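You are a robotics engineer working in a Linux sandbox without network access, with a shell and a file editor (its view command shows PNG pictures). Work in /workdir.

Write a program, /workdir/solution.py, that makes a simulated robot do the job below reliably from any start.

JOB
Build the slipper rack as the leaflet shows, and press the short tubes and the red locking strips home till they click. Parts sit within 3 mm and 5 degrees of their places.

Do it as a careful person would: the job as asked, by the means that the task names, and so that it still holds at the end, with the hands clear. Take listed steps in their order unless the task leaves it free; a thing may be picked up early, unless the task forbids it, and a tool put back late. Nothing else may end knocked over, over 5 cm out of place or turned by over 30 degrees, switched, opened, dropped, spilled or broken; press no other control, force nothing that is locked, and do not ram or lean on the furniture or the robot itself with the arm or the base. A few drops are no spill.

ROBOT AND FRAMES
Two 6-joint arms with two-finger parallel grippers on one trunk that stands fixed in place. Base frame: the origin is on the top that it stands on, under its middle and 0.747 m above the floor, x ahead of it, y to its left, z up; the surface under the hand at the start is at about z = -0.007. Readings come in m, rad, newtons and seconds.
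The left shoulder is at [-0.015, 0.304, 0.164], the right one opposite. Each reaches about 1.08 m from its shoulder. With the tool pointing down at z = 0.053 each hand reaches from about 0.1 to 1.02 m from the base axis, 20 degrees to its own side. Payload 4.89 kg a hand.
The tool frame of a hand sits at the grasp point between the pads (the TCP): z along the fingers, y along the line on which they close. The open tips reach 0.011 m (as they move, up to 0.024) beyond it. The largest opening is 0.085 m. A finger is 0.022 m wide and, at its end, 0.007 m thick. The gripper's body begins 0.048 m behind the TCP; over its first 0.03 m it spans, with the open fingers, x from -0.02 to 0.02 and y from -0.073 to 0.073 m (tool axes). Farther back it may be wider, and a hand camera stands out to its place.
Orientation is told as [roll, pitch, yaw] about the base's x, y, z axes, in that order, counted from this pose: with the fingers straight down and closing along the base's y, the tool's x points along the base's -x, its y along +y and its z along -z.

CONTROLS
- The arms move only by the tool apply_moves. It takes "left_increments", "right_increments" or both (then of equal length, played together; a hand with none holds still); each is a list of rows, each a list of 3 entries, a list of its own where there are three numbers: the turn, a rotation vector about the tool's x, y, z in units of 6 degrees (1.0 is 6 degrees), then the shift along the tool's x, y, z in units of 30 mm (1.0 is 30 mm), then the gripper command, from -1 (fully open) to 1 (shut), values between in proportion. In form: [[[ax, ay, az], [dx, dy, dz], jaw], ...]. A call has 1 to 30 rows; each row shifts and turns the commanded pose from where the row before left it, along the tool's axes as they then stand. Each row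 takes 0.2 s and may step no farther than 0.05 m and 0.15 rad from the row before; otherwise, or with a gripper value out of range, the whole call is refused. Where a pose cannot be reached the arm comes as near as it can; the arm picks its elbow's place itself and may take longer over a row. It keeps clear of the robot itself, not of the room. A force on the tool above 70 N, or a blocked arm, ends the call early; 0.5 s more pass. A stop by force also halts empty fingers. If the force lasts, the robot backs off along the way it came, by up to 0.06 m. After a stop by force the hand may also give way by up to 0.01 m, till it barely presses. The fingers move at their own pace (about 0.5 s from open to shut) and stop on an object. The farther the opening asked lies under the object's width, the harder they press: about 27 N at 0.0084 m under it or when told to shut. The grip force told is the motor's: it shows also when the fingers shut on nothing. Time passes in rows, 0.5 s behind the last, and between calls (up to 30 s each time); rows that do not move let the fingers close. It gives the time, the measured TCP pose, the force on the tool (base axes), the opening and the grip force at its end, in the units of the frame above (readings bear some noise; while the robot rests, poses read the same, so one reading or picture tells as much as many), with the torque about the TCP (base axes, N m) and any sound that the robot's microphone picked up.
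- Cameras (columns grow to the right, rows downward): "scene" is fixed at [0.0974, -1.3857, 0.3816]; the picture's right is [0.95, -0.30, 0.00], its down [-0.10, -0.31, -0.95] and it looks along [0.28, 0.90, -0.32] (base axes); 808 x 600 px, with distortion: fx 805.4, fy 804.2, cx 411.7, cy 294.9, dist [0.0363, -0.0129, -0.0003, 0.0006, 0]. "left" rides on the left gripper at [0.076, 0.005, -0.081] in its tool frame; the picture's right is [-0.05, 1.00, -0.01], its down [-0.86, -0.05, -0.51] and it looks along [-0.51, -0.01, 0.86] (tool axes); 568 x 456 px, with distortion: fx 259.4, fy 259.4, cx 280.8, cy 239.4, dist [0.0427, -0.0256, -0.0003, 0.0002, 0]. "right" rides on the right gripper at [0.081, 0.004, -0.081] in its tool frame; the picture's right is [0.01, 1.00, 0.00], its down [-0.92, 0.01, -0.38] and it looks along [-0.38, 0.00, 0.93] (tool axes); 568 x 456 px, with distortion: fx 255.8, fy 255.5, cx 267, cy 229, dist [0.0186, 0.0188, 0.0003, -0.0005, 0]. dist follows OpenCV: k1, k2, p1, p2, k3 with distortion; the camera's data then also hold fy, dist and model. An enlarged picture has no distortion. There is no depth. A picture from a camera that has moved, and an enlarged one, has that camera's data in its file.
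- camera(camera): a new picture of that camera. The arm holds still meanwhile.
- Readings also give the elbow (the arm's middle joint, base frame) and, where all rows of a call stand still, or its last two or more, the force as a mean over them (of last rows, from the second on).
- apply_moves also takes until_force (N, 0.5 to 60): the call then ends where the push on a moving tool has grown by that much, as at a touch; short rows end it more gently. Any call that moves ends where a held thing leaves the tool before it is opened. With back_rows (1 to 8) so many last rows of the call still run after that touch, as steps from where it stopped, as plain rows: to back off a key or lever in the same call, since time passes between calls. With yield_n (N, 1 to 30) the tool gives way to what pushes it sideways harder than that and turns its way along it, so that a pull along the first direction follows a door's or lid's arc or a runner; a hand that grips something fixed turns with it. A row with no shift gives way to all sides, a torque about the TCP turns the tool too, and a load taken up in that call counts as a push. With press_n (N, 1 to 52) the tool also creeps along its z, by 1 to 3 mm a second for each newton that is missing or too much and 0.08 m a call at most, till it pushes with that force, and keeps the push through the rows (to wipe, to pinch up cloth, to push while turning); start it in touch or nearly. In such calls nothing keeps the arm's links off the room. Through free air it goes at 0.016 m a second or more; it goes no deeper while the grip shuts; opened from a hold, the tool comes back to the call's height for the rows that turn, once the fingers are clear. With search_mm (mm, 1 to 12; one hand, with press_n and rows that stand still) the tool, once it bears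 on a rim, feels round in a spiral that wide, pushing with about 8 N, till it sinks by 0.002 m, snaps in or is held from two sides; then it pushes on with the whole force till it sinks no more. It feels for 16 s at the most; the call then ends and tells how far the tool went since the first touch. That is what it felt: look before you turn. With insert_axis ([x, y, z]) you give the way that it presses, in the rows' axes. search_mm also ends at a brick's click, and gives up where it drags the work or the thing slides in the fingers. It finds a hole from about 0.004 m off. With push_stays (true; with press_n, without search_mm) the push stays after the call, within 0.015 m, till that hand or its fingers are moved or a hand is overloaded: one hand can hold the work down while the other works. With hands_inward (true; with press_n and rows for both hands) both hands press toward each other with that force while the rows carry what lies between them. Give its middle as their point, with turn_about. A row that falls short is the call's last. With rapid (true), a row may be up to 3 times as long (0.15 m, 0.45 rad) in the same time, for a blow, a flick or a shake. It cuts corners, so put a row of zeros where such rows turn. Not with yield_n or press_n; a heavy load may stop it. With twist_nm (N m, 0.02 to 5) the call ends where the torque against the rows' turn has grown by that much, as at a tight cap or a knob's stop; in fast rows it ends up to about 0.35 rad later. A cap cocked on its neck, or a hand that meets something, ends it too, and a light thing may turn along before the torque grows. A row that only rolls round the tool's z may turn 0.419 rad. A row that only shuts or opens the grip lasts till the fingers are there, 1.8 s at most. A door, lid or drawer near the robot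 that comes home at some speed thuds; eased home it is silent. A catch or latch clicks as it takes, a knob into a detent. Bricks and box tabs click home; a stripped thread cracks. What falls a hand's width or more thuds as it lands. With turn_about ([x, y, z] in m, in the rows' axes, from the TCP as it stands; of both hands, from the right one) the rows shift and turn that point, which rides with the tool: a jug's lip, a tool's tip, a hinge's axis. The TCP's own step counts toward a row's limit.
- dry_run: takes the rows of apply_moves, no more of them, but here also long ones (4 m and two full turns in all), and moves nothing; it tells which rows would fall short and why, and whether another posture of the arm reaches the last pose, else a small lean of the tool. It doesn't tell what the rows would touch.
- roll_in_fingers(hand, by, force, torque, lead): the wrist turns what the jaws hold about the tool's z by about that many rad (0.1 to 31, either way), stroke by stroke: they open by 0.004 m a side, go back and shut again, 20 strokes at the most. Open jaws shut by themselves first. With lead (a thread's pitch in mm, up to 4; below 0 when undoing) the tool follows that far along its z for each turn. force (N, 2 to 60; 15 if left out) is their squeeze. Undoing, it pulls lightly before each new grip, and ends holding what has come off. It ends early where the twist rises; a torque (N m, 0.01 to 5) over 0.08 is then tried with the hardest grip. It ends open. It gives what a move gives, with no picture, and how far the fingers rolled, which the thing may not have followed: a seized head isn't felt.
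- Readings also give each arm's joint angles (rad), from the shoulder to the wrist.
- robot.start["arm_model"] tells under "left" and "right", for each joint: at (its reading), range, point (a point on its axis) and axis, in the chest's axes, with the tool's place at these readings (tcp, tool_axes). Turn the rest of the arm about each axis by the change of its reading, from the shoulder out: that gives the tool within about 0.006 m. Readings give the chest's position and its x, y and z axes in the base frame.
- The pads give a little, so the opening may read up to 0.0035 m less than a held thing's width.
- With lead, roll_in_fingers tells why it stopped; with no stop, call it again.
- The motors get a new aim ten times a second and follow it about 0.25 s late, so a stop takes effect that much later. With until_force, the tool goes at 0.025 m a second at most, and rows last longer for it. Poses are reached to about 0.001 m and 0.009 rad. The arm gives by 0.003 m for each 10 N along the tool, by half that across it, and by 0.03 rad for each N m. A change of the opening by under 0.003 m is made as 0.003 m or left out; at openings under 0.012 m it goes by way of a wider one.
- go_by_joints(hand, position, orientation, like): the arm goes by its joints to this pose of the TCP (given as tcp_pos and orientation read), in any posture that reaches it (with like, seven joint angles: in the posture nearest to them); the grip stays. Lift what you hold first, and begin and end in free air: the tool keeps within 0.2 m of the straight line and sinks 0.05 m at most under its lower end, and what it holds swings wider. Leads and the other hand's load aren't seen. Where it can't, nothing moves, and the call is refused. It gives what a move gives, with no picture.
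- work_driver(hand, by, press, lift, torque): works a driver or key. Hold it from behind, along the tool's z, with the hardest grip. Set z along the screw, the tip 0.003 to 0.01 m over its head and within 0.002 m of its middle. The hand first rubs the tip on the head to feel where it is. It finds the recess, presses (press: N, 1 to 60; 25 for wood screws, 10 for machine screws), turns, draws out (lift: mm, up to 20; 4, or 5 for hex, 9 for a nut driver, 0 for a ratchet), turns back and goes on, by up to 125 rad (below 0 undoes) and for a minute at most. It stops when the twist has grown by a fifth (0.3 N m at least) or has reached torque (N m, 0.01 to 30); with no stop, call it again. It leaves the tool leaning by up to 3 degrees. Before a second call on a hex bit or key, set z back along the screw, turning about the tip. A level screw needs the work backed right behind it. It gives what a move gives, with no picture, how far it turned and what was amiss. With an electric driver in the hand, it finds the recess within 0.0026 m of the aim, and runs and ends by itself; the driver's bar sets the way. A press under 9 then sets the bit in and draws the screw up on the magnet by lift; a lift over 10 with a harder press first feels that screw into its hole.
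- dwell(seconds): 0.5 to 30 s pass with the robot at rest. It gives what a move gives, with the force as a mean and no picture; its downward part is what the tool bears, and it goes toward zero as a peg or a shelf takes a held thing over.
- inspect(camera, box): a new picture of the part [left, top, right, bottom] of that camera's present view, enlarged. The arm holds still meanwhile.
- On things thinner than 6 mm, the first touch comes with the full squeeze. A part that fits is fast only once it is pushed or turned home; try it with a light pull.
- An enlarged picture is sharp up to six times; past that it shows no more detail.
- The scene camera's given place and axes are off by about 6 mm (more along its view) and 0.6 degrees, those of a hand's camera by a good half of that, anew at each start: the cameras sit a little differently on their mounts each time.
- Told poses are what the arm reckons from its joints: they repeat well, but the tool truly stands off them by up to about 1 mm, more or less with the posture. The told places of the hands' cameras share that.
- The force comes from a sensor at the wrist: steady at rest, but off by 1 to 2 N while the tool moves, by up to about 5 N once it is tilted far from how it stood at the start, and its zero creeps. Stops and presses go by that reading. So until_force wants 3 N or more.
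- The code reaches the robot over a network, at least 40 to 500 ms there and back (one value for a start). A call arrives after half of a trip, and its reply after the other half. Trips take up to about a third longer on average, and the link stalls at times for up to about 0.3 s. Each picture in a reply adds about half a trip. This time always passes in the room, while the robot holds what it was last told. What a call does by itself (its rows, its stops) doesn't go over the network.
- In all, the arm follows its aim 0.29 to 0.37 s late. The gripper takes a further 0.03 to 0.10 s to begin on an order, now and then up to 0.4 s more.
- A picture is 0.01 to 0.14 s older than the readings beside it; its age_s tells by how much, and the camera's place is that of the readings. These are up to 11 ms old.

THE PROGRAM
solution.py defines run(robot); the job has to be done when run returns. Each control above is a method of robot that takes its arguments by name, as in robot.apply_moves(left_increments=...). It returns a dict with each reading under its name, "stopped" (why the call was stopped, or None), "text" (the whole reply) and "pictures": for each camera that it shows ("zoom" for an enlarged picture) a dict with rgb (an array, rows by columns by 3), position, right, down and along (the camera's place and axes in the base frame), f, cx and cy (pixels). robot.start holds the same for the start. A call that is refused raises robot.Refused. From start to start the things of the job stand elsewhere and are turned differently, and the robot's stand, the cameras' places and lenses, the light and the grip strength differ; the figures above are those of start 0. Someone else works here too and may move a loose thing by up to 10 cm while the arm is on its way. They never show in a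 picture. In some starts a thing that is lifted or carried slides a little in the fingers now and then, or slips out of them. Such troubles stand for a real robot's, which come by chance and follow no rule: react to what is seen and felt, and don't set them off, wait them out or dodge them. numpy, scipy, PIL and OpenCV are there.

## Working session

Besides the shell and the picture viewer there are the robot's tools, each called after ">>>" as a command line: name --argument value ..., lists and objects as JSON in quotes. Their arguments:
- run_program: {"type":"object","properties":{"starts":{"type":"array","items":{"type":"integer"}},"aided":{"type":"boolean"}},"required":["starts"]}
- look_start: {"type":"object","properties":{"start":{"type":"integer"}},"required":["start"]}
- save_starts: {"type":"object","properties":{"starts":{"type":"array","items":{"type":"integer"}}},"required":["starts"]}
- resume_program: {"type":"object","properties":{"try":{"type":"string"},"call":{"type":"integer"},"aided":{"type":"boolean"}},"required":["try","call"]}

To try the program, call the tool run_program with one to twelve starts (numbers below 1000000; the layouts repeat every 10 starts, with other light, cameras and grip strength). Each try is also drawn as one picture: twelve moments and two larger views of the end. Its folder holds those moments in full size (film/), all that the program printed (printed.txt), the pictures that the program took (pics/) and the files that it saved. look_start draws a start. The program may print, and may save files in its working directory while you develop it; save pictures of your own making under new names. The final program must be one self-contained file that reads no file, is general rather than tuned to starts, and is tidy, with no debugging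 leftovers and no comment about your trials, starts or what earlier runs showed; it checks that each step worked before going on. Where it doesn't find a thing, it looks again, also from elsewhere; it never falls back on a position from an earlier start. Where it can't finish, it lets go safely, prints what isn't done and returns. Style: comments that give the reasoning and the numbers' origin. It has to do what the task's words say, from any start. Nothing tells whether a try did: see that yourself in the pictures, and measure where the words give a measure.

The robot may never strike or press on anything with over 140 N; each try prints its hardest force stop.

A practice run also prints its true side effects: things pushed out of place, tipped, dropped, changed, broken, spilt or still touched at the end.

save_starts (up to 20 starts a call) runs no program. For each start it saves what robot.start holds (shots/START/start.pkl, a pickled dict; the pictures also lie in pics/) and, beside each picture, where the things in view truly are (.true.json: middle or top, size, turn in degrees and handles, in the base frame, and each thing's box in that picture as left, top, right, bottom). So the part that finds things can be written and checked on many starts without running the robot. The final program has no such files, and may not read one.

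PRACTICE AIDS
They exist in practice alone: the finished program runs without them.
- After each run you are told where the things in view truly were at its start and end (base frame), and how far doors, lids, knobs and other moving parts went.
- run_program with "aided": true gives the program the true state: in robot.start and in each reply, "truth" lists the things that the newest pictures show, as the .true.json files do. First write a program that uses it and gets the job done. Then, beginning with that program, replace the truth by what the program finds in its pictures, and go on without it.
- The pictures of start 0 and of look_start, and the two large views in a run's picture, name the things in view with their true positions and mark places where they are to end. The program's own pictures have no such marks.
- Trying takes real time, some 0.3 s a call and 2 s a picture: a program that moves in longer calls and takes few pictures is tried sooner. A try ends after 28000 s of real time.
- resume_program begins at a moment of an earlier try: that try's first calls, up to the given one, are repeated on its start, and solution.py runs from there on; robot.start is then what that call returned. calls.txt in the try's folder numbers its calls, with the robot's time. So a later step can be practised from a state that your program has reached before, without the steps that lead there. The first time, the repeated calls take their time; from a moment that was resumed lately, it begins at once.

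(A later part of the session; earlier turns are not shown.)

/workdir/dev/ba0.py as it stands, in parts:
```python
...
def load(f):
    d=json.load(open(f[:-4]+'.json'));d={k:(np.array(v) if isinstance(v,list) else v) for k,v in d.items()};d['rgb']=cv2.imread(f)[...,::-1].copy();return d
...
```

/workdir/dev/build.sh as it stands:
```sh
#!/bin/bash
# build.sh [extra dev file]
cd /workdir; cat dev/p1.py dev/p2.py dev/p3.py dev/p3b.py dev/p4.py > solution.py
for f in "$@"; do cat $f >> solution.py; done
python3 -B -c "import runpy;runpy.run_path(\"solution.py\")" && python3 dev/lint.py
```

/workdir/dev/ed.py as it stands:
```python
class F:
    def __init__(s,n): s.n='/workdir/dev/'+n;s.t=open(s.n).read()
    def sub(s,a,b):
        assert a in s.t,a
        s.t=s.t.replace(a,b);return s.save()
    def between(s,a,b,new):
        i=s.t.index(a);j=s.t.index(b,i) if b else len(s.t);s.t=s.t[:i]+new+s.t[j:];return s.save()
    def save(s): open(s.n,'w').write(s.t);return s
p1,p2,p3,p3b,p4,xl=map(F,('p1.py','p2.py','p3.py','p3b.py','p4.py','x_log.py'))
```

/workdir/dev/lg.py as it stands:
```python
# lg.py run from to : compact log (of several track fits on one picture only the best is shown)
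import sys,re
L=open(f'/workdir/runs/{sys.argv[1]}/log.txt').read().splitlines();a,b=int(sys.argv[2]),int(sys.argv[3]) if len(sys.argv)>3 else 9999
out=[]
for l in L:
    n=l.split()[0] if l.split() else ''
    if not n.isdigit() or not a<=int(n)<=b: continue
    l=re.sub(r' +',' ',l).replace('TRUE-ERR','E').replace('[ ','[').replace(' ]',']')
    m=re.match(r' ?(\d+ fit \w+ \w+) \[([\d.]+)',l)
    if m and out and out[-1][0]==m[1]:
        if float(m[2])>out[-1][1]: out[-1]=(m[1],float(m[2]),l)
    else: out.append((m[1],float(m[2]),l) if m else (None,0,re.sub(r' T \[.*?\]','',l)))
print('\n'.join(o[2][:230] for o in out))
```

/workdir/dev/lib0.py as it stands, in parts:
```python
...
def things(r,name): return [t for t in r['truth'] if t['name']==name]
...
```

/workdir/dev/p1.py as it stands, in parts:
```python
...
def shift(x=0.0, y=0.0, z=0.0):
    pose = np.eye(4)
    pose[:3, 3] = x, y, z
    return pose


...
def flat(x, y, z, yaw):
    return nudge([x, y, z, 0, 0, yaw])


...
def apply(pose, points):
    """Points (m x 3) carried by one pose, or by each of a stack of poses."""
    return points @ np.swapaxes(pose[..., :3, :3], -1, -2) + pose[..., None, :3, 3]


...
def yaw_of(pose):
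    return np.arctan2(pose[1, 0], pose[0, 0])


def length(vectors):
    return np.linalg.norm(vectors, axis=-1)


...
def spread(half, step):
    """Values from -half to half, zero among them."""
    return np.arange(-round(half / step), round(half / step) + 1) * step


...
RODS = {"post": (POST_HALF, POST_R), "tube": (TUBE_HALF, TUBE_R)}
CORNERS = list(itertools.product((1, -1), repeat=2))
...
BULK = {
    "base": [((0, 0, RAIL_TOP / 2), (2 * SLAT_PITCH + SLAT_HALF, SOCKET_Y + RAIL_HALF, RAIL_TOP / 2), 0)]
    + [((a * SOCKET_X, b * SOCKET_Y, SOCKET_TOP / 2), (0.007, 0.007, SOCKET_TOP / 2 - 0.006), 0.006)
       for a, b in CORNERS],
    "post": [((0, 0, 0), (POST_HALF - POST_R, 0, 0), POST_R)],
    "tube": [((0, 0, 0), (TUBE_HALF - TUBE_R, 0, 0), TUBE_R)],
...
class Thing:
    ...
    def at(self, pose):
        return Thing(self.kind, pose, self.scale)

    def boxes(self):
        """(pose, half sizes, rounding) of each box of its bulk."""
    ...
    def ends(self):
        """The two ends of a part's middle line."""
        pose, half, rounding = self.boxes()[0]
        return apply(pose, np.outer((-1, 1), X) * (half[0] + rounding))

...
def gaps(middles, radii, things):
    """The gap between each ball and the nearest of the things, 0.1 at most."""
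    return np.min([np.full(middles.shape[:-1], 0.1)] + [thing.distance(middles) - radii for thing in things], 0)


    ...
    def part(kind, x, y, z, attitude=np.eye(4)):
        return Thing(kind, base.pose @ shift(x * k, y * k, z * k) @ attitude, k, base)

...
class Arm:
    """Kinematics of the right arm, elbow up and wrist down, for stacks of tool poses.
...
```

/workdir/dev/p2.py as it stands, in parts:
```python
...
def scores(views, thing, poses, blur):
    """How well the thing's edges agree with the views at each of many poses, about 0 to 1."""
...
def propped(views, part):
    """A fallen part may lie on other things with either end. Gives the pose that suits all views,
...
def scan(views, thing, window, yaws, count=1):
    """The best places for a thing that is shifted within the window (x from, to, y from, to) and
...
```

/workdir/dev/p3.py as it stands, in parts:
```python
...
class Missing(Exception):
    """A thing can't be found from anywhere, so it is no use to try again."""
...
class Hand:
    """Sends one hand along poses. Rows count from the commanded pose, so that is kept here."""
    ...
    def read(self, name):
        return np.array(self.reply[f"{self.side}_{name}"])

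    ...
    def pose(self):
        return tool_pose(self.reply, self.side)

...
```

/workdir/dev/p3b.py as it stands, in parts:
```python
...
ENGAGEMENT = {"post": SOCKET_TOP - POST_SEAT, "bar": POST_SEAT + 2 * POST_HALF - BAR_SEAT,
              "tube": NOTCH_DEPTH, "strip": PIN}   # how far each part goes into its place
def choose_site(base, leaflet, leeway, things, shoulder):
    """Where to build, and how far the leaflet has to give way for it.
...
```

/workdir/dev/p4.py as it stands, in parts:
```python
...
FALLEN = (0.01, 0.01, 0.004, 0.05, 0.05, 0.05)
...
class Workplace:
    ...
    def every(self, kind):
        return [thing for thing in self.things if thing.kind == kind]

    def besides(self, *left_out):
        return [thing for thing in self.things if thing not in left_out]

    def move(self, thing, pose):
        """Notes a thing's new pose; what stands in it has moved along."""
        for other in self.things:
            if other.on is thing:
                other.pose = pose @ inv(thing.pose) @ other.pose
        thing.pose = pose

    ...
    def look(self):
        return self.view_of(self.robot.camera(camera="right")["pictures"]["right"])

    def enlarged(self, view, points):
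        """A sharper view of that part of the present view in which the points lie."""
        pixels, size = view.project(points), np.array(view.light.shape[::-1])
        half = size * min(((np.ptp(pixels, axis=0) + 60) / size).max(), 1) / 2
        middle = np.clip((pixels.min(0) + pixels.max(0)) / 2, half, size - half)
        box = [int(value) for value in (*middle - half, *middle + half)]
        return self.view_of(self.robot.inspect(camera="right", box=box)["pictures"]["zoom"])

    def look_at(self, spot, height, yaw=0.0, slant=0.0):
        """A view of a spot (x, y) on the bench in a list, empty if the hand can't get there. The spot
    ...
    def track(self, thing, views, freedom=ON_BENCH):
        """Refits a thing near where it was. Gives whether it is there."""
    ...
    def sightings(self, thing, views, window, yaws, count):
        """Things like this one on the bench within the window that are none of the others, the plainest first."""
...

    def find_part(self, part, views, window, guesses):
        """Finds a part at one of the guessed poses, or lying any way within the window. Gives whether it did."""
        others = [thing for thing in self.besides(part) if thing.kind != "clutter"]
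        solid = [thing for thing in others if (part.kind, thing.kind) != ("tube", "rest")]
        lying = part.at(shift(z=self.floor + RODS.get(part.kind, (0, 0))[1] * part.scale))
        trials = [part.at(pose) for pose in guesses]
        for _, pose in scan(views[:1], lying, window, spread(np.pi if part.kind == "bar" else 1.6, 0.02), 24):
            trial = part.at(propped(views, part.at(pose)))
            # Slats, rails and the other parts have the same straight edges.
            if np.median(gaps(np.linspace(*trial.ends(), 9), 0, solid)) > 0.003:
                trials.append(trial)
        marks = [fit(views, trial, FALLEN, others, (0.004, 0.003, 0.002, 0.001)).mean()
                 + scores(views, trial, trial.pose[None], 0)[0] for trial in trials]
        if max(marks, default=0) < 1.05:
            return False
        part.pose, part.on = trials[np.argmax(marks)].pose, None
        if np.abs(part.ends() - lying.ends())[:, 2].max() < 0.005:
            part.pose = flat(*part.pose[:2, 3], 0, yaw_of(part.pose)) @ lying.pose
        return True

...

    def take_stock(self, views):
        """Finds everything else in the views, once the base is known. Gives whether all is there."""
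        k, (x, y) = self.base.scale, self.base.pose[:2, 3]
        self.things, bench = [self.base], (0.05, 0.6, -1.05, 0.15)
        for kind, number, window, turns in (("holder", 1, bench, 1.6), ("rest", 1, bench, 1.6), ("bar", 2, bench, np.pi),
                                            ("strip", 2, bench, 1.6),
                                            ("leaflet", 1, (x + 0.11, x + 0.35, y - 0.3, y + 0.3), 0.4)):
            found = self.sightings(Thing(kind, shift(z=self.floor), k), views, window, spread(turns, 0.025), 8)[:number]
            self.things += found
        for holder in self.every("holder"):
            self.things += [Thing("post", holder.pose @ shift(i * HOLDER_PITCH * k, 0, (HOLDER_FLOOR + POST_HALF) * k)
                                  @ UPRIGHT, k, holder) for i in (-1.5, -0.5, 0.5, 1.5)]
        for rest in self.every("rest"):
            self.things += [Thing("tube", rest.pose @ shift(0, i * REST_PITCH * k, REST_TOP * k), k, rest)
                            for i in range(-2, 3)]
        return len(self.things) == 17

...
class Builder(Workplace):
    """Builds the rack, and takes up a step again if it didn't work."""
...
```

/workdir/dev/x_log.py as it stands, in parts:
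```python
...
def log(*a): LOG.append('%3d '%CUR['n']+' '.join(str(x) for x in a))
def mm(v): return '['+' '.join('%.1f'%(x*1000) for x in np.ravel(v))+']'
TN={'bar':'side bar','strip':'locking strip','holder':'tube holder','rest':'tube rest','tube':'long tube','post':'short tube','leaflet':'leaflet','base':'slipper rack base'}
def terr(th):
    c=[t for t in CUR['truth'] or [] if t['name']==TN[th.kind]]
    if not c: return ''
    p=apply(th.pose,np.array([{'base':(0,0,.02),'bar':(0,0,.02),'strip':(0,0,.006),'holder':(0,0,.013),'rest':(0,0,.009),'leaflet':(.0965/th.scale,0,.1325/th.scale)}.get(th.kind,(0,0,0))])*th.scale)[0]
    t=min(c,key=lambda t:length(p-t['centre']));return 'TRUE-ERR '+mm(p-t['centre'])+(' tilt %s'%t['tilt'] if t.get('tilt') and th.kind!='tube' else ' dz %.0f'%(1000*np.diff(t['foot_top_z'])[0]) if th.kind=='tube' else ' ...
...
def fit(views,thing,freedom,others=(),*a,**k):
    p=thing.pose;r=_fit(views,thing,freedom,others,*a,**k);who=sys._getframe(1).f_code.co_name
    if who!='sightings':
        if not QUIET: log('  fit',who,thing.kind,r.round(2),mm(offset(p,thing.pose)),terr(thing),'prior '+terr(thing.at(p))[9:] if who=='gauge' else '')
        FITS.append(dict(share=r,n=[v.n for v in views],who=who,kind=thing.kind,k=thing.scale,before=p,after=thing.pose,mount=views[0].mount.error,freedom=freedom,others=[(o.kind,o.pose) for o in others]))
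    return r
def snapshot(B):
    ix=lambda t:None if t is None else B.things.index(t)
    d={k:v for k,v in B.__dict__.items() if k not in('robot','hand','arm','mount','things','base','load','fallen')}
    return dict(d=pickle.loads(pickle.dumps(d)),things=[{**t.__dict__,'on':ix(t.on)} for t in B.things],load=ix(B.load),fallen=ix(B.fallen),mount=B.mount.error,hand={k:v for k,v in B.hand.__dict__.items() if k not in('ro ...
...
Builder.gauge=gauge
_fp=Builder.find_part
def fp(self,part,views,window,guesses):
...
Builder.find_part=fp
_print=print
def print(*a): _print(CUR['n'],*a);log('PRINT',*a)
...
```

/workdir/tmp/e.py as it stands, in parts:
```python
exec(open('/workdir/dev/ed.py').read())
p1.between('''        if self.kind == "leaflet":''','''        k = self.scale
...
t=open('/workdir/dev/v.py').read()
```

View /workdir/tmp/a.png

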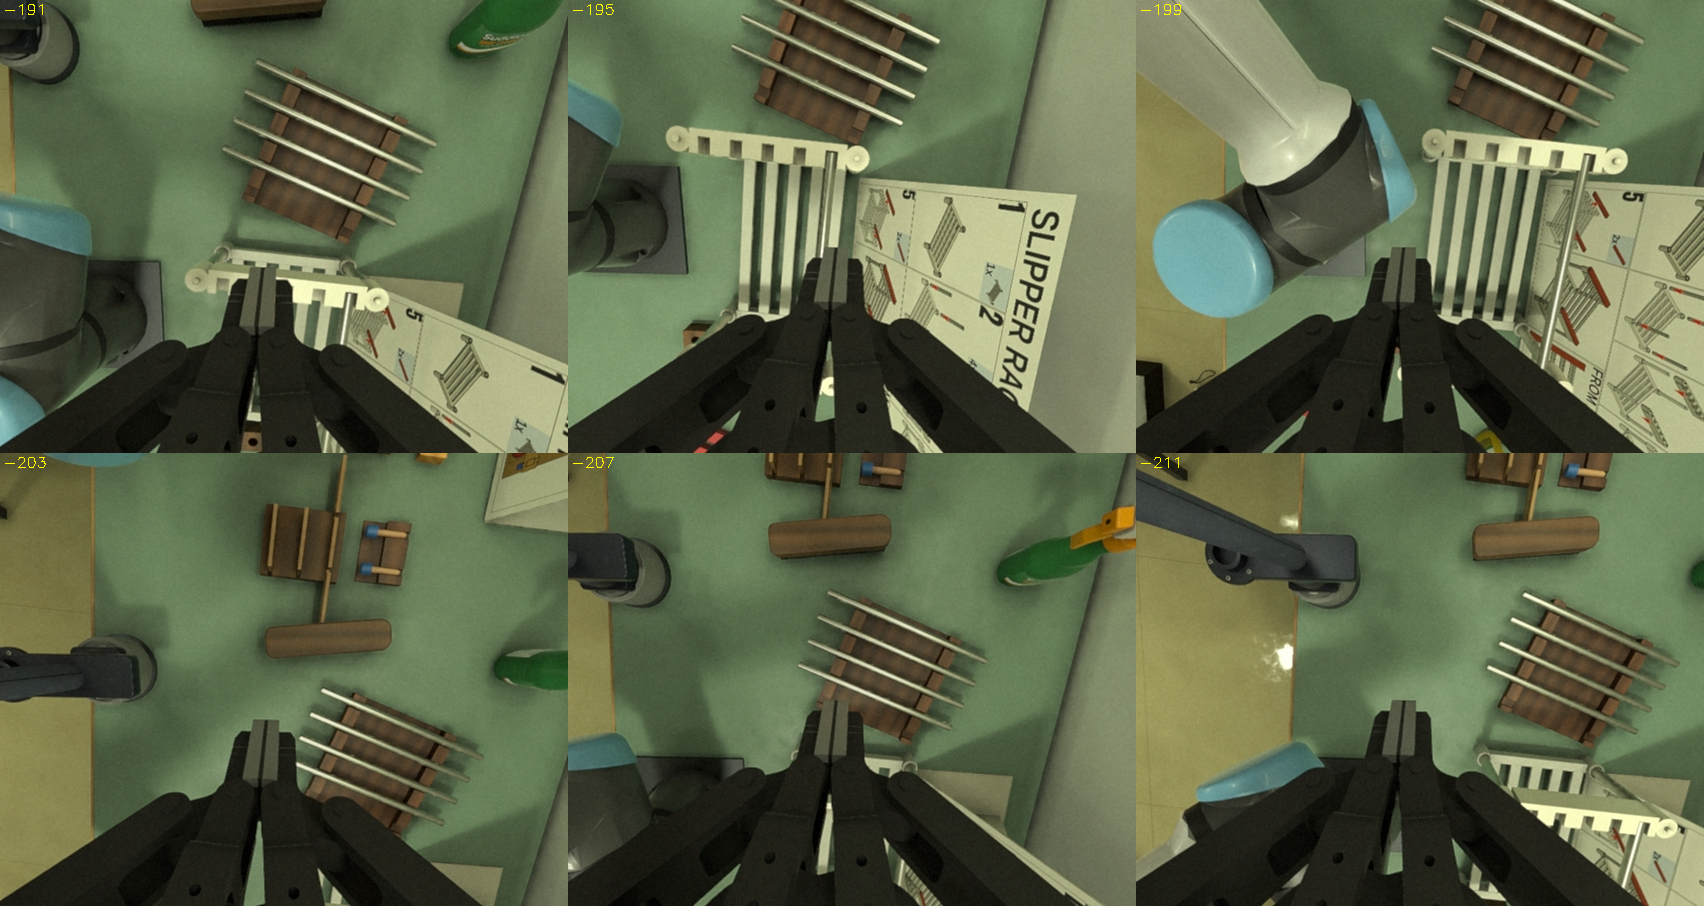

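```bash
cd /workdir; python3 - <<'E'
exec(open('dev/ed.py').read())
p4.between("    def find_part(self","    def take_stock(",'''    def views_round(self, spot, points, height):
        """Enlarged views of the points around a spot from up to three sides, as a fallen part's height
        has to be told by parallax. The wrist stays on the side away from the wall."""
        return [self.enlarged(view, points) for aside, slant in ((0, 0), (0.1, 0.3), (-0.1, 0.3))
                for view in self.look_at(np.add(spot[:2], (aside, -0.05)), height, -np.pi / 2, slant)]

    def likeness(self, trial, views, others):
        """Fits a part that may have fallen. Gives how well it suits the views, from 0 to about 1.7."""
        mark = fit(views, trial, FALLEN, others, (0.004, 0.003, 0.002, 0.001)).mean()
        # Slats, rails and the other parts have the same straight edges, but it can't lie inside them.
        solid = [other for other in others if other.kind not in ("clutter", "rest", "holder")]
        inside = np.median(gaps(np.linspace(*trial.ends(), 9), 0, solid)) < 0.003
        return 0 if inside else mark + scores(views, trial, trial.pose[None], 0)[0]

    def find_part(self, part, views, window, guesses):
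        """Finds a part at one of the guessed poses, or lying any way within the window; the likeliest
        places get a closer look. Gives whether it did."""
        others = self.besides(part)
        lying = part.at(shift(z=self.floor + RODS.get(part.kind, (0, 0))[1] * part.scale))
        found = scan(views[:1], lying, window, spread(np.pi if part.kind == "bar" else 1.6, 0.02), 24)
        trials = [part.at(pose) for pose in [*guesses, *(propped(views, part.at(pose)) for _, pose in found)]]
        marks = np.array([self.likeness(trial, views, others) for trial in trials])
        for trial in [trials[i] for i in np.argsort(-marks)[:3] if marks[i] > 0.7]:
            close = self.views_round(trial.pose[:2, 3], trial.ends(), 0.38)
            if len(close) > 1 and self.likeness(trial, close, others) > 1.05:
                part.pose, part.on = trial.pose, None
                if np.abs(part.ends() - lying.ends())[:, 2].max() < 0.004:
                    part.pose = flat(*part.pose[:2, 3], 0, yaw_of(part.pose)) @ lying.pose
                return True
        return False

    def find_shifted(self, thing, views, window):
        """Finds a thing that stands on the bench as before, within the window. Gives whether it did."""
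        for found in self.sightings(thing, views, window, spread(0.8, 0.025), 4)[:1]:
            self.move(thing, found.pose)
        return self.track(thing, views)

    def locate(self, thing, guesses=()):
        """Looks for a thing that isn't where it was, from three sides and then farther afield: someone
        may have moved it by 10 cm, or it has fallen and rolled. Its neighbours may have been knocked."""
        for step in ((0, 0), (-0.1, 0.25), (-0.1, -0.25), (0.15, 0.1), (0.15, -0.1), (-0.18, 0), (0, 0.5), (0, -0.5)):
            x, y = np.clip(thing.pose[:2, 3] + step, (0.12, -1.05), (0.5, 0.2))
            half = 0.12 + length(thing.ends()[0] - thing.pose[:3, 3])
            corners = np.array([(x + a * half, y + b * half, self.floor) for a, b in CORNERS])
            views = self.views_round((x, y), corners, 0.44)
            if len(views) < 2:
                continue
            window = (x - 0.18, x + 0.18, y - 0.18, y + 0.18)
            for other in self.besides(thing, self.load):
                if (not other.on and other.kind in BULK and length(other.pose[:2, 3] - (x, y)) < 0.16
                        and not self.track(other, views)):
                    self.find_shifted(other, views, window)
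            if (self.find_part(thing, views, window, guesses or [thing.pose]) if thing.kind in ENGAGEMENT
                    else self.find_shifted(thing, views, window)):
                return
        raise Missing(f"a {thing.kind} was not found")

''')
xl.between("_fp=Builder.find_part","_print=print",'''_lk=Builder.likeness;MARKS=[]
def lk(self,trial,views,others):
    QUIET.append(1);r=_lk(self,trial,views,others);QUIET.pop();MARKS.append((views[0].n,r,FITS[-1]['share'].round(2),mm(trial.pose[:3,3]),terr(trial)));return r
Builder.likeness=lk
_fp=Builder.find_part
def fp(self,part,views,window,guesses):
    MARKS.clear();FINDS.append(dict(n=[v.n for v in views],window=window,guesses=guesses,part=self.things.index(part),state=snapshot(self),truth=CUR['truth']))
    log('  truly',[(mm(t['centre']),t.get('tilt')) for t in CUR['truth'] or [] if t['name']==TN[part.kind] and all(length(o.pose[:2,3]-t['centre'][:2])>.005 for o in self.every(part.kind) if o is not part)])
    r=_fp(self,part,views,window,guesses)
    log('  find',part.kind,r,' | '.join('%.2f %s'%(x[1],x[3]) for x in sorted([m for m in MARKS if m[0]==views[0].n],key=lambda m:-m[1])[:4]))
    for m in MARKS:
        if m[0]!=views[0].n: log('    close %d %.2f %s %s %s'%m)
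    return r
Builder.find_part=fp
''')
E
dev/build.sh dev/x_log.py
```

```text
NO ATTR {'append', 'TOP', 'CELL'}
lines 1436 long [96, 150, 490, 602, 656, 811, 1122, 1183, 1285]
```

>>> run_program --starts '[30,31,33,34,35,38,39,42]' --aided true

```text
start 30: the program ran to its end; ended at 560 s after 290 calls; force stops 0; side effects: none; picture: runs/019_start30/film.png
truly, at the start (base frame, m): slipper rack base middle [0.36, -0.397, 0.015], turned -81.0 degrees; side bar middle [0.371, -0.662, 0.015], turned -87.0 degrees; side bar middle [0.362, -0.718, 0.015], turned -85.0 degrees; long tube middle [0.325, -0.005, 0.012], turned -169.0 degrees; long tube middle [0.333, -0.048, 0.012], turned -169.0 degrees; long tube middle [0.342, -0.094, 0.012], turned -169.0 degrees; long tube middle [0.351, -0.138, 0.012], turned -169.0 degrees; long tube middle [0.359, -0.183, 0.012], turned -169.0 degrees; short tube middle [0.266, -0.617, 0.074], turned -124.0 degrees; short tube middle [0.315, -0.613, 0.074], turned 39.0 degrees; short tube middle [0.365, -0.609, 0.074], turned 168.0 degrees; short tube middle [0.414, -0.605, 0.074], turned -121.0 degrees; locking strip middle [0.441, -0.759, 0.0], turned -80.0 degrees; locking strip middle [0.448, -0.845, 0.0], turned -89.0 degrees; brown mailer left lid wing middle [0.27, -0.969, -0.005], turned to 0.0 degrees (shut 90.0, open 0.0); brown mailer left back ear middle [0.182, -1.018, -0.005], turned to 0.0 degrees (shut 90.0, open 0.0)
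truly, at the end (base frame, m): slipper rack base middle [0.375, -0.391, 0.015], turned -83.0 degrees; side bar middle [0.394, -0.539, 0.162], turned 97.0 degrees; side bar middle [0.357, -0.243, 0.162], turned -83.0 degrees; long tube middle [0.303, -0.4, 0.169], turned 97.0 degrees; long tube middle [0.339, -0.396, 0.17], turned 97.0 degrees; long tube middle [0.376, -0.392, 0.169], turned 97.0 degrees; long tube middle [0.412, -0.387, 0.169], turned 97.0 degrees; long tube middle [0.448, -0.382, 0.17], turned 97.0 degrees; short tube middle [0.459, -0.231, 0.084], turned 58.0 degrees; short tube middle [0.495, -0.526, 0.084], turned -117.0 degrees; short tube middle [0.255, -0.256, 0.084], turned 13.0 degrees; short tube middle [0.292, -0.552, 0.084], turned -118.0 degrees; locking strip middle [0.394, -0.539, 0.184], turned -83.0 degrees; locking strip middle [0.357, -0.243, 0.184], turned 97.0 degrees; tube holder middle [0.34, -0.611, 0.007], turned -85.0 degrees; kitchen roll middle [0.596, 0.199, 0.108], turned -18.0 degrees
truly, parts that move: brown mailer left lid wing turns from 90 (shut) to 0 (open) degrees: 0 at the start, 0 to 0 on the way, 0 at the end; brown mailer left back ear turns from 90 (shut) to 0 (open) degrees: 0 at the start, 0 to 0 on the way, 0 at the end; brown mailer tuck flap turns from 90 (shut) to 0 (open) degrees: -0 at the start, -0 to -0 on the way, -0 at the end
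290 The rack is built.
290 calls 290 real 595s

start 31: the program ran to its end; ended at 615 s after 298 calls; force stops 0; side effects: none; picture: runs/019_start31/film.png
truly, at the start (base frame, m): slipper rack base middle [0.367, -0.314, 0.012], turned -96.0 degrees; side bar middle [0.242, -0.589, 0.012], turned -89.0 degrees; side bar middle [0.356, -0.631, 0.012], turned -74.0 degrees; long tube middle [0.323, 0.059, 0.01], turned -168.0 degrees; long tube middle [0.331, 0.018, 0.01], turned -168.0 degrees; long tube middle [0.34, -0.023, 0.01], turned -168.0 degrees; long tube middle [0.349, -0.064, 0.01], turned -168.0 degrees; long tube middle [0.358, -0.105, 0.01], turned -168.0 degrees; short tube middle [0.214, -0.515, 0.067], turned -25.0 degrees; short tube middle [0.26, -0.513, 0.067], turned -106.0 degrees; short tube middle [0.306, -0.511, 0.067], turned 148.0 degrees; short tube middle [0.352, -0.509, 0.067], turned 58.0 degrees; locking strip middle [0.38, -0.689, -0.002], turned -83.0 degrees; locking strip middle [0.316, -0.784, -0.002], turned -69.0 degrees; tube holder middle [0.283, -0.512, 0.005], turned -87.0 degrees; tube rest middle [0.34, -0.024, 0.001], turned -78.0 degrees
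truly, at the end (base frame, m): slipper rack base middle [0.411, -0.307, 0.012], turned -91.0 degrees; side bar middle [0.414, -0.169, 0.148], turned -91.0 degrees; side bar middle [0.409, -0.445, 0.148], turned 89.0 degrees; long tube middle [0.344, -0.305, 0.155], turned -91.0 degrees; long tube middle [0.378, -0.306, 0.155], turned 89.0 degrees; long tube middle [0.412, -0.306, 0.155], turned -91.0 degrees; long tube middle [0.445, -0.307, 0.155], turned 89.0 degrees; long tube middle [0.48, -0.308, 0.155], turned -91.0 degrees; short tube middle [0.509, -0.171, 0.076], turned -53.0 degrees; short tube middle [0.503, -0.446, 0.076], turned 93.0 degrees; short tube middle [0.319, -0.167, 0.076], turned 31.0 degrees; short tube middle [0.314, -0.443, 0.076], turned 54.0 degrees; locking strip middle [0.409, -0.445, 0.168], turned -91.0 degrees; locking strip middle [0.414, -0.169, 0.168], turned -91.0 degrees; tube holder middle [0.283, -0.512, 0.005], turned -87.0 degrees; leaflet middle [0.628, -0.293, 0.125], turned -91.0 degrees
truly, parts that move: brown mailer left back ear turns from 90 (shut) to 0 (open) degrees: 0 at the start, 0 to 0 on the way, 0 at the end; brown mailer left lid wing turns from 90 (shut) to 0 (open) degrees: 0 at the start, 0 to 0 on the way, 0 at the end; brown mailer left outer wall turns from 90 (shut) to 0 (open) degrees: 0 at the start, 0 to 0 on the way, 0 at the end; brown mailer left inner wall turns from 90 (shut) to 0 (open) degrees: 0 at the start, 0 to 0 on the way, 0 at the end; brown mailer left wall top turns from 90 (shut) to 0 (open) degrees: 0 at the start, 0 to 0 on the way, 0 at the end
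298 The rack is built.
298 calls 298 real 622s

start 33: the program ran to its end; ended at 639 s after 278 calls; force stops 0; side effects: none; picture: runs/019_start33/film.png
truly, at the start (base frame, m): slipper rack base middle [0.306, -0.391, 0.009], turned -88.0 degrees; side bar middle [0.226, -0.663, 0.009], turned -87.0 degrees; side bar middle [0.185, -0.715, 0.009], turned -92.0 degrees; long tube middle [0.339, -0.037, 0.007], turned 170.0 degrees; long tube middle [0.332, -0.076, 0.007], turned 170.0 degrees; long tube middle [0.325, -0.117, 0.007], turned 170.0 degrees; long tube middle [0.318, -0.155, 0.007], turned 170.0 degrees; long tube middle [0.311, -0.195, 0.007], turned 170.0 degrees; short tube middle [0.18, -0.585, 0.062], turned 115.0 degrees; short tube middle [0.224, -0.586, 0.062], turned -63.0 degrees; short tube middle [0.269, -0.586, 0.062], turned -133.0 degrees; short tube middle [0.313, -0.587, 0.062], turned -160.0 degrees; locking strip middle [0.196, -0.764, -0.004], turned -95.0 degrees; locking strip middle [0.139, -0.813, -0.004], turned -108.0 degrees; kitchen roll middle [0.415, -0.916, 0.105], turned -129.0 degrees; brown mailer tuck flap middle [0.328, -1.027, -0.008], turned to -0.0 degrees (shut 90.0, open 0.0)
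truly, at the end (base frame, m): slipper rack base middle [0.372, -0.386, 0.009], turned -85.0 degrees; side bar middle [0.383, -0.519, 0.14], turned 94.0 degrees; side bar middle [0.362, -0.253, 0.14], turned -86.0 degrees; long tube middle [0.307, -0.391, 0.147], turned 94.0 degrees; long tube middle [0.34, -0.389, 0.147], turned 94.0 degrees; long tube middle [0.373, -0.385, 0.147], turned 95.0 degrees; long tube middle [0.405, -0.384, 0.147], turned 94.0 degrees; long tube middle [0.438, -0.381, 0.147], turned -86.0 degrees; short tube middle [0.453, -0.246, 0.071], turned -82.0 degrees; short tube middle [0.474, -0.511, 0.071], turned -170.0 degrees; short tube middle [0.271, -0.261, 0.071], turned 75.0 degrees; short tube middle [0.292, -0.526, 0.071], turned 48.0 degrees; locking strip middle [0.383, -0.519, 0.16], turned -86.0 degrees; locking strip middle [0.362, -0.253, 0.16], turned 94.0 degrees; leaflet middle [0.591, -0.53, 0.123], turned -91.0 degrees; tube holder middle [0.246, -0.586, 0.003], turned -90.0 degrees
truly, parts that move: brown mailer tuck flap turns from 90 (shut) to 0 (open) degrees: -0 at the start, -0 to -0 on the way, -0 at the end; brown mailer left lid wing turns from 90 (shut) to 0 (open) degrees: 0 at the start, 0 to 0 on the way, 0 at the end; brown mailer left back ear turns from 90 (shut) to 0 (open) degrees: 0 at the start, 0 to 0 on the way, 0 at the end
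278 The rack is built.
278 calls 278 real 624s

start 34: the program ran to its end; ended at 719 s after 304 calls; force stops 0; side effects: none; picture: runs/019_start34/film.png
truly, at the start (base frame, m): slipper rack base middle [0.293, -0.43, 0.01], turned -85.0 degrees; side bar middle [0.244, -0.705, 0.011], turned -88.0 degrees; side bar middle [0.247, -0.75, 0.011], turned -90.0 degrees; long tube middle [0.386, -0.051, 0.008], turned 178.0 degrees; long tube middle [0.385, -0.092, 0.008], turned 178.0 degrees; long tube middle [0.384, -0.134, 0.008], turned 178.0 degrees; long tube middle [0.383, -0.173, 0.008], turned 178.0 degrees; long tube middle [0.382, -0.213, 0.008], turned 178.0 degrees; short tube middle [0.219, -0.649, 0.064], turned 130.0 degrees; short tube middle [0.264, -0.646, 0.064], turned 6.0 degrees; short tube middle [0.308, -0.644, 0.064], turned -36.0 degrees; short tube middle [0.352, -0.642, 0.064], turned -161.0 degrees; locking strip middle [0.287, -0.812, -0.003], turned -92.0 degrees; locking strip middle [0.285, -0.946, -0.003], turned -114.0 degrees; shine brush middle [0.33, 0.039, 0.014], turned 21.0 degrees; tube rest middle [0.384, -0.133, 0.0], turned -92.0 degrees
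truly, at the end (base frame, m): slipper rack base middle [0.371, -0.424, 0.01], turned -89.0 degrees; side bar middle [0.373, -0.558, 0.142], turned 91.0 degrees; side bar middle [0.369, -0.291, 0.142], turned -89.0 degrees; long tube middle [0.306, -0.426, 0.149], turned 91.0 degrees; long tube middle [0.339, -0.425, 0.149], turned 91.0 degrees; long tube middle [0.372, -0.425, 0.149], turned 91.0 degrees; long tube middle [0.404, -0.424, 0.149], turned 91.0 degrees; long tube middle [0.437, -0.423, 0.149], turned -89.0 degrees; short tube middle [0.461, -0.29, 0.073], turned -29.0 degrees; short tube middle [0.465, -0.557, 0.073], turned -108.0 degrees; short tube middle [0.277, -0.292, 0.073], turned 164.0 degrees; short tube middle [0.281, -0.559, 0.073], turned -163.0 degrees; locking strip middle [0.369, -0.291, 0.162], turned 91.0 degrees; locking strip middle [0.373, -0.558, 0.162], turned -89.0 degrees; leaflet middle [0.579, -0.535, 0.124], turned -91.0 degrees; tube holder middle [0.286, -0.645, 0.004], turned -87.0 degrees
truly, parts that move: brown mailer left lid wing turns from 90 (shut) to 0 (open) degrees: 0 at the start, 0 to 0 on the way, 0 at the end
304 The rack is built.
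304 calls 304 real 715s

start 35: the program ran to its end; ended at 615 s after 273 calls; force stops 0; side effects: none; picture: runs/019_start35/film.png
truly, at the start (base frame, m): slipper rack base middle [0.281, -0.409, 0.01], turned -94.0 degrees; side bar middle [0.269, -0.696, 0.011], turned -95.0 degrees; side bar middle [0.259, -0.752, 0.011], turned -92.0 degrees; long tube middle [0.423, -0.061, 0.008], turned -169.0 degrees; long tube middle [0.43, -0.1, 0.008], turned -169.0 degrees; long tube middle [0.438, -0.139, 0.008], turned -169.0 degrees; long tube middle [0.446, -0.177, 0.008], turned -169.0 degrees; long tube middle [0.453, -0.216, 0.008], turned -169.0 degrees; short tube middle [0.21, -0.631, 0.062], turned 15.0 degrees; short tube middle [0.254, -0.632, 0.062], turned 161.0 degrees; short tube middle [0.297, -0.633, 0.062], turned 117.0 degrees; short tube middle [0.34, -0.633, 0.062], turned -53.0 degrees; locking strip middle [0.295, -0.811, -0.003], turned -97.0 degrees; locking strip middle [0.199, -0.864, -0.003], turned -100.0 degrees; tube rest middle [0.438, -0.139, 0.0], turned -79.0 degrees; leaflet middle [0.521, -0.556, 0.124], turned -89.0 degrees
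truly, at the end (base frame, m): slipper rack base middle [0.367, -0.438, 0.01], turned -94.0 degrees; side bar middle [0.358, -0.567, 0.138], turned 86.0 degrees; side bar middle [0.376, -0.309, 0.138], turned -94.0 degrees; long tube middle [0.304, -0.434, 0.145], turned -94.0 degrees; long tube middle [0.336, -0.436, 0.145], turned -94.0 degrees; long tube middle [0.367, -0.437, 0.145], turned 86.0 degrees; long tube middle [0.399, -0.44, 0.145], turned -94.0 degrees; long tube middle [0.43, -0.443, 0.145], turned -94.0 degrees; short tube middle [0.464, -0.314, 0.071], turned 12.0 degrees; short tube middle [0.447, -0.573, 0.071], turned 47.0 degrees; short tube middle [0.286, -0.303, 0.071], turned -43.0 degrees; short tube middle [0.269, -0.561, 0.071], turned 147.0 degrees; locking strip middle [0.376, -0.309, 0.157], turned -94.0 degrees; locking strip middle [0.358, -0.568, 0.157], turned 86.0 degrees; leaflet middle [0.56, -0.556, 0.124], turned -89.0 degrees; tube holder middle [0.275, -0.632, 0.004], turned -91.0 degrees
truly, parts that move: brown mailer left lid wing turns from 90 (shut) to 0 (open) degrees: 0 at the start, 0 to 0 on the way, 0 at the end; brown mailer left inner wall turns from 90 (shut) to 0 (open) degrees: 0 at the start, 0 to 0 on the way, 0 at the end; brown mailer left wall top turns from 90 (shut) to 0 (open) degrees: 0 at the start, 0 to 0 on the way, 0 at the end
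273 The rack is built.
273 calls 273 real 591s

start 38: the program ran to its end; ended at 276 s after 112 calls; force stops 0; side effects: none; picture: runs/019_start38/film.png
truly, at the start (base frame, m): slipper rack base middle [0.257, -0.381, 0.016], turned -95.0 degrees; side bar middle [0.198, -0.659, 0.016], turned -93.0 degrees; side bar middle [0.217, -0.714, 0.016], turned -95.0 degrees; long tube middle [0.382, -0.001, 0.014], turned 177.0 degrees; long tube middle [0.38, -0.044, 0.014], turned 177.0 degrees; long tube middle [0.378, -0.087, 0.014], turned 177.0 degrees; long tube middle [0.376, -0.131, 0.014], turned 177.0 degrees; long tube middle [0.374, -0.174, 0.014], turned 177.0 degrees; short tube middle [0.135, -0.588, 0.073], turned 70.0 degrees; short tube middle [0.182, -0.591, 0.073], turned -53.0 degrees; short tube middle [0.23, -0.593, 0.073], turned 42.0 degrees; short tube middle [0.278, -0.596, 0.073], turned -115.0 degrees; locking strip middle [0.119, -0.757, 0.001], turned -95.0 degrees; locking strip middle [0.191, -0.851, 0.001], turned -68.0 degrees; kitchen roll middle [0.354, -0.968, 0.11], turned -165.0 degrees; tube rest middle [0.378, -0.088, 0.005], turned -93.0 degrees
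truly, at the end (base frame, m): slipper rack base middle [0.322, -0.411, 0.016], turned -91.0 degrees; side bar middle [0.198, -0.659, 0.016], turned -93.0 degrees; side bar middle [0.217, -0.714, 0.016], turned -95.0 degrees; long tube middle [0.382, -0.001, 0.014], turned 177.0 degrees; long tube middle [0.38, -0.044, 0.014], turned 177.0 degrees; long tube middle [0.378, -0.087, 0.014], turned 177.0 degrees; long tube middle [0.376, -0.131, 0.014], turned 177.0 degrees; long tube middle [0.374, -0.174, 0.014], turned 177.0 degrees; short tube middle [0.423, -0.269, 0.083], turned -175.0 degrees; short tube middle [0.418, -0.556, 0.083], turned 128.0 degrees; short tube middle [0.225, -0.265, 0.083], turned -112.0 degrees; short tube middle [0.278, -0.596, 0.073], turned -115.0 degrees; locking strip middle [0.119, -0.757, 0.001], turned -95.0 degrees; locking strip middle [0.191, -0.851, 0.001], turned -68.0 degrees; leaflet middle [0.612, 0.487, 0.128], turned -94.0 degrees; peg middle [0.359, 0.258, 0.008], turned -94.0 degrees
truly, parts that move: brown mailer left lid wing turns from 90 (shut) to 0 (open) degrees: 0 at the start, 0 to 0 on the way, 0 at the end
36 Trying again: no grasp of a base is within reach.
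111 Trying again: no grasp of a post is within reach.
111 Trying again: no grasp of a post is within reach.
111 Trying again: no grasp of a post is within reach.
111 Trying again: no grasp of a post is within reach.
111 Trying again: no grasp of a post is within reach.
111 Trying again: no grasp of a post is within reach.
111 Giving up: no grasp of a post is within reach.
112 Not built in: post, bar, bar, tube, tube, tube, tube, tube, strip, strip.
112 calls 112 real 282s

start 39: the program ran to its end; ended at 713 s after 331 calls; force stops 0; side effects: none; picture: runs/019_start39/film.png
truly, at the start (base frame, m): slipper rack base middle [0.378, -0.308, 0.01], turned -90.0 degrees; side bar middle [0.337, -0.555, 0.01], turned -92.0 degrees; side bar middle [0.366, -0.616, 0.01], turned -77.0 degrees; long tube middle [0.254, 0.06, 0.008], turned 174.0 degrees; long tube middle [0.249, 0.021, 0.008], turned 174.0 degrees; long tube middle [0.245, -0.019, 0.008], turned 174.0 degrees; long tube middle [0.24, -0.058, 0.008], turned 174.0 degrees; long tube middle [0.236, -0.097, 0.008], turned 174.0 degrees; short tube middle [0.287, -0.487, 0.062], turned 0.0 degrees; short tube middle [0.33, -0.495, 0.062], turned -107.0 degrees; short tube middle [0.372, -0.503, 0.062], turned 29.0 degrees; short tube middle [0.415, -0.511, 0.062], turned 54.0 degrees; locking strip middle [0.319, -0.708, -0.003], turned -106.0 degrees; locking strip middle [0.316, -0.787, -0.003], turned -125.0 degrees; washing-up liquid middle [0.139, -0.843, 0.104], turned 137.0 degrees; brown mailer left wall top middle [0.241, -0.961, -0.007], turned to 0.0 degrees (shut 90.0, open 0.0)
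truly, at the end (base frame, m): slipper rack base middle [0.404, -0.291, 0.01], turned -90.0 degrees; side bar middle [0.404, -0.161, 0.138], turned -90.0 degrees; side bar middle [0.404, -0.421, 0.138], turned 90.0 degrees; long tube middle [0.34, -0.291, 0.145], turned 90.0 degrees; long tube middle [0.372, -0.291, 0.145], turned 90.0 degrees; long tube middle [0.404, -0.29, 0.145], turned 90.0 degrees; long tube middle [0.436, -0.29, 0.145], turned -90.0 degrees; long tube middle [0.468, -0.291, 0.145], turned -90.0 degrees; short tube middle [0.493, -0.161, 0.07], turned -103.0 degrees; short tube middle [0.314, -0.161, 0.07], turned -73.0 degrees; short tube middle [0.314, -0.42, 0.07], turned -93.0 degrees; locking strip middle [0.404, -0.421, 0.157], turned 90.0 degrees; locking strip middle [0.404, -0.161, 0.157], turned 90.0 degrees; tube holder middle [0.351, -0.499, 0.003], turned -101.0 degrees; leaflet middle [0.621, -0.258, 0.124], turned -88.0 degrees; peg middle [0.365, 0.304, 0.004], turned -88.0 degrees
truly, parts that move: brown mailer left wall top turns from 90 (shut) to 0 (open) degrees: 0 at the start, 0 to 0 on the way, 0 at the end; brown mailer left back ear turns from 90 (shut) to 0 (open) degrees: 0 at the start, 0 to 0 on the way, 0 at the end; brown mailer left inner wall turns from 90 (shut) to 0 (open) degrees: 0 at the start, 0 to 0 on the way, 0 at the end
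306 Trying again: a strip was not where it had been.
331 The rack is built.
331 calls 331 real 708s

start 42: the program ran to its end; ended at 329 s after 135 calls; force stops 0; side effects: none; picture: runs/019_start42/film.png
truly, at the start (base frame, m): slipper rack base middle [0.267, -0.418, 0.013], turned -91.0 degrees; side bar middle [0.163, -0.712, 0.013], turned -88.0 degrees; side bar middle [0.208, -0.758, 0.013], turned -88.0 degrees; long tube middle [0.449, -0.08, 0.011], turned 158.0 degrees; long tube middle [0.433, -0.119, 0.011], turned 158.0 degrees; long tube middle [0.417, -0.158, 0.011], turned 158.0 degrees; long tube middle [0.401, -0.197, 0.011], turned 158.0 degrees; long tube middle [0.385, -0.235, 0.011], turned 158.0 degrees; short tube middle [0.179, -0.633, 0.068], turned -136.0 degrees; short tube middle [0.225, -0.634, 0.068], turned 174.0 degrees; short tube middle [0.271, -0.636, 0.068], turned -141.0 degrees; short tube middle [0.317, -0.637, 0.068], turned 144.0 degrees; locking strip middle [0.13, -0.831, -0.001], turned -112.0 degrees; locking strip middle [0.226, -0.921, -0.001], turned -112.0 degrees; washing-up liquid middle [0.394, -0.872, 0.106], turned -123.0 degrees; shoe cleaner spray middle [0.621, 0.013, 0.106], turned 6.0 degrees
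truly, at the end (base frame, m): slipper rack base middle [0.347, -0.438, 0.013], turned -93.0 degrees; side bar middle [0.163, -0.712, 0.013], turned -88.0 degrees; side bar middle [0.354, -0.299, 0.15], turned -93.0 degrees; long tube middle [0.449, -0.08, 0.011], turned 158.0 degrees; long tube middle [0.433, -0.119, 0.011], turned 158.0 degrees; long tube middle [0.417, -0.158, 0.011], turned 158.0 degrees; long tube middle [0.401, -0.197, 0.011], turned 158.0 degrees; long tube middle [0.385, -0.235, 0.011], turned 158.0 degrees; short tube middle [0.449, -0.305, 0.078], turned 64.0 degrees; short tube middle [0.434, -0.581, 0.078], turned 15.0 degrees; short tube middle [0.259, -0.294, 0.078], turned 59.0 degrees; short tube middle [0.244, -0.571, 0.078], turned -172.0 degrees; locking strip middle [0.13, -0.831, -0.001], turned -112.0 degrees; locking strip middle [0.226, -0.921, -0.001], turned -112.0 degrees; tube rest middle [0.417, -0.158, 0.002], turned -112.0 degrees; leaflet middle [0.661, 0.421, 0.126], turned -96.0 degrees
134 Trying again: no grasp of a bar is within reach.
134 Trying again: no grasp of a bar is within reach.
134 Trying again: no grasp of a bar is within reach.
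134 Trying again: no grasp of a bar is within reach.
134 Trying again: no grasp of a bar is within reach.
134 Trying again: no grasp of a bar is within reach.
134 Giving up: no grasp of a bar is within reach.
135 Not built in: bar, tube, tube, tube, tube, tube, strip, strip.
135 calls 135 real 323s
```

```bash
cd /workdir; cat > dev/s.py <<'E'
# offline: load a saved state as a Builder
import pickle,sys,time
for _f in ('p1','p2','p3','p3b','p4'): exec(open(f'/workdir/dev/{_f}.py').read())
np.set_printoptions(precision=3,suppress=True,linewidth=200)
def mm(v): return '['+' '.join('%.1f'%(x*1000) for x in np.ravel(v))+']'
def state(run,n=None):
    L=pickle.load(open(f'/workdir/runs/{run}/log.pkl','rb'));S=L['state'][n or min(L['state'])]
    B=Builder.__new__(Builder);B.__dict__.update(S['d']);B.arm=Arm.__new__(Arm);B.arm.shoulder=S['shoulder'];B.arm.camera=S['camera']
    B.hand=Hand.__new__(Hand);B.hand.__dict__.update(S['hand']);B.hand.reply=S.get('reply')
    B.things=[object.__new__(Clutter if t['kind']=='clutter' else Thing) for t in S['things']]
    for t,d in zip(B.things,S['things']): t.__dict__.update(d);t.on=None if d['on'] is None else B.things[d['on']]
    B.base=B.things[0];B.load=None;B.L=L;return B
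def topview(B,extra=(),sc=500):
    im=np.full((int(1.3*sc),int(.85*sc),3),255,np.uint8);P=lambda p:(int((p[0]+.1)*sc),int((.2-p[1])*sc))
    for t,c in [(t,(0,0,0)) for t in B.things]+[(t,(0,0,255)) for t in extra]:
        if t.kind=='clutter':
            for i,j in zip(*np.nonzero(t.map==0)): cv2.circle(im,P(t.pose[:2,3]+(i*.01,j*.01)),2,(0,160,255),-1)
        for pose,half,r in t.boxes():
            if half.max()>1: half=half*[1,.3,1]
            q=apply(pose,np.array(list(itertools.product((1,-1),repeat=3)))*(half+r));cv2.polylines(im,[cv2.convexHull(np.int32([P(p) for p in q]))],True,c)
    cv2.circle(im,P(B.arm.shoulder),int(.221*sc),(255,0,0));cv2.circle(im,P(B.arm.shoulder),int(.07*sc),(255,0,0));return im
E
python3 dev/lg.py 019_start38 0 50 | cut -c1-400; python3 - <<'E'
exec(open('/workdir/dev/s.py').read())
ims=[]
for run,n in (('019_start38',None),('019_start38',111),('019_start42',None),('019_start42',134)):
    B=state(run,n);lf=B.every('leaflet')[0]
    ex=[]
    if n is None:
        site,push=choose_site(B.base,lf,.04,B.besides(B.base,lf),B.arm.shoulder);print(mm(site[:2,3]),yaw_of(site),push);ex=[B.base.at(site)]
    ims.append(topview(B,ex))
cv2.imwrite('tmp/a.png',np.hstack(ims))
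E
```

```text
 17 fit survey base [0.9 1. 1.] [1.4 -1.0 1.9 0.0 0.0 -2.7] E [-1.7 1.9 -0.4] 
 17 stock True [('base', '[255.3 -379.1]'), ('holder', '[204.7 -589.4]'), ('rest', '[376.5 -85.6]'), ('bar', '[215.6 -711.7]'), ('bar', '[196.9 -657.0]'), ('strip', '[190.2 -847.9]'), ('strip', '[117.3 -754.0]'), ('leaflet', '[432
 30 fit survey base [0.9 1. 1. 0.91 1. 1. 0.84] [1.1 -1.7 0.3 0.0 0.0 0.1] E [-0.8 0.0 -0.0] 
 30 stock True [('base', '[256.2 -381.0]'), ('holder', '[205.5 -591.3]'), ('rest', '[377.4 -87.4]'), ('bar', '[216.5 -713.5]'), ('bar', '[197.8 -658.9]'), ('strip', '[191.0 -850.0]'), ('strip', '[118.1 -755.8]'), ('leaflet', '[433
 30 > make_room 
 30 > push_leaflet 
 34 mv [437.8 -516.5 51.3] F [0. 0.3 0.] w [85.2] 
 35 mv [451.8 -517.8 51.8] F [0. -0.1 0.] w [85.2] row 5 : F by as much
 36 PRINT Trying again: no grasp of a base is within reach.
 36 > make_room 
 38 hold [74.8 0.0 47.5] stance [[-0.4, 0.24, 0.12, -0.0, 1.57, -1.87], [-0.39, 0.31, 0.12, -0.0, 1.57, -1.94]]
 41 fit track base [1.] [0.3 -0.2 0.7 -0.5 2.7 0.1] E [-0.5 -0.2 0.7] 
 42 mv [331.3 -388.2 42.5] F [-0.4 0.7 -0.1] w [24.0] 
 44 mv [396.5 -411.9 42.4] F [0.2 -0.4 -0.1] w [18.7] 
 47 fit track base [0.99] [-0.4 -0.1 0.7 -0.6 1.8 -3.5] E [-0.4 0.3 0.7] 
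 47 > build_in post [98.7 143.3 87.2]
 48 DRY row 30 (row 30: the arm would meet the robot's body; short by 0.014 m and 0.0 rad; no clear posture reaches the last pose from here; it does with the 
 50 hold [67.7 0.0 0.0] stance [[-1.98, 0.12, 0.22, -0.0, 1.57, 2.79], [0.05, 0.37, 0.23, -0.0, 1.57, 2.81]]
[366.2 -421.0] -0.09263209194070982 0.04
[346.8 -437.5] -0.05591240206766095 0.04
```

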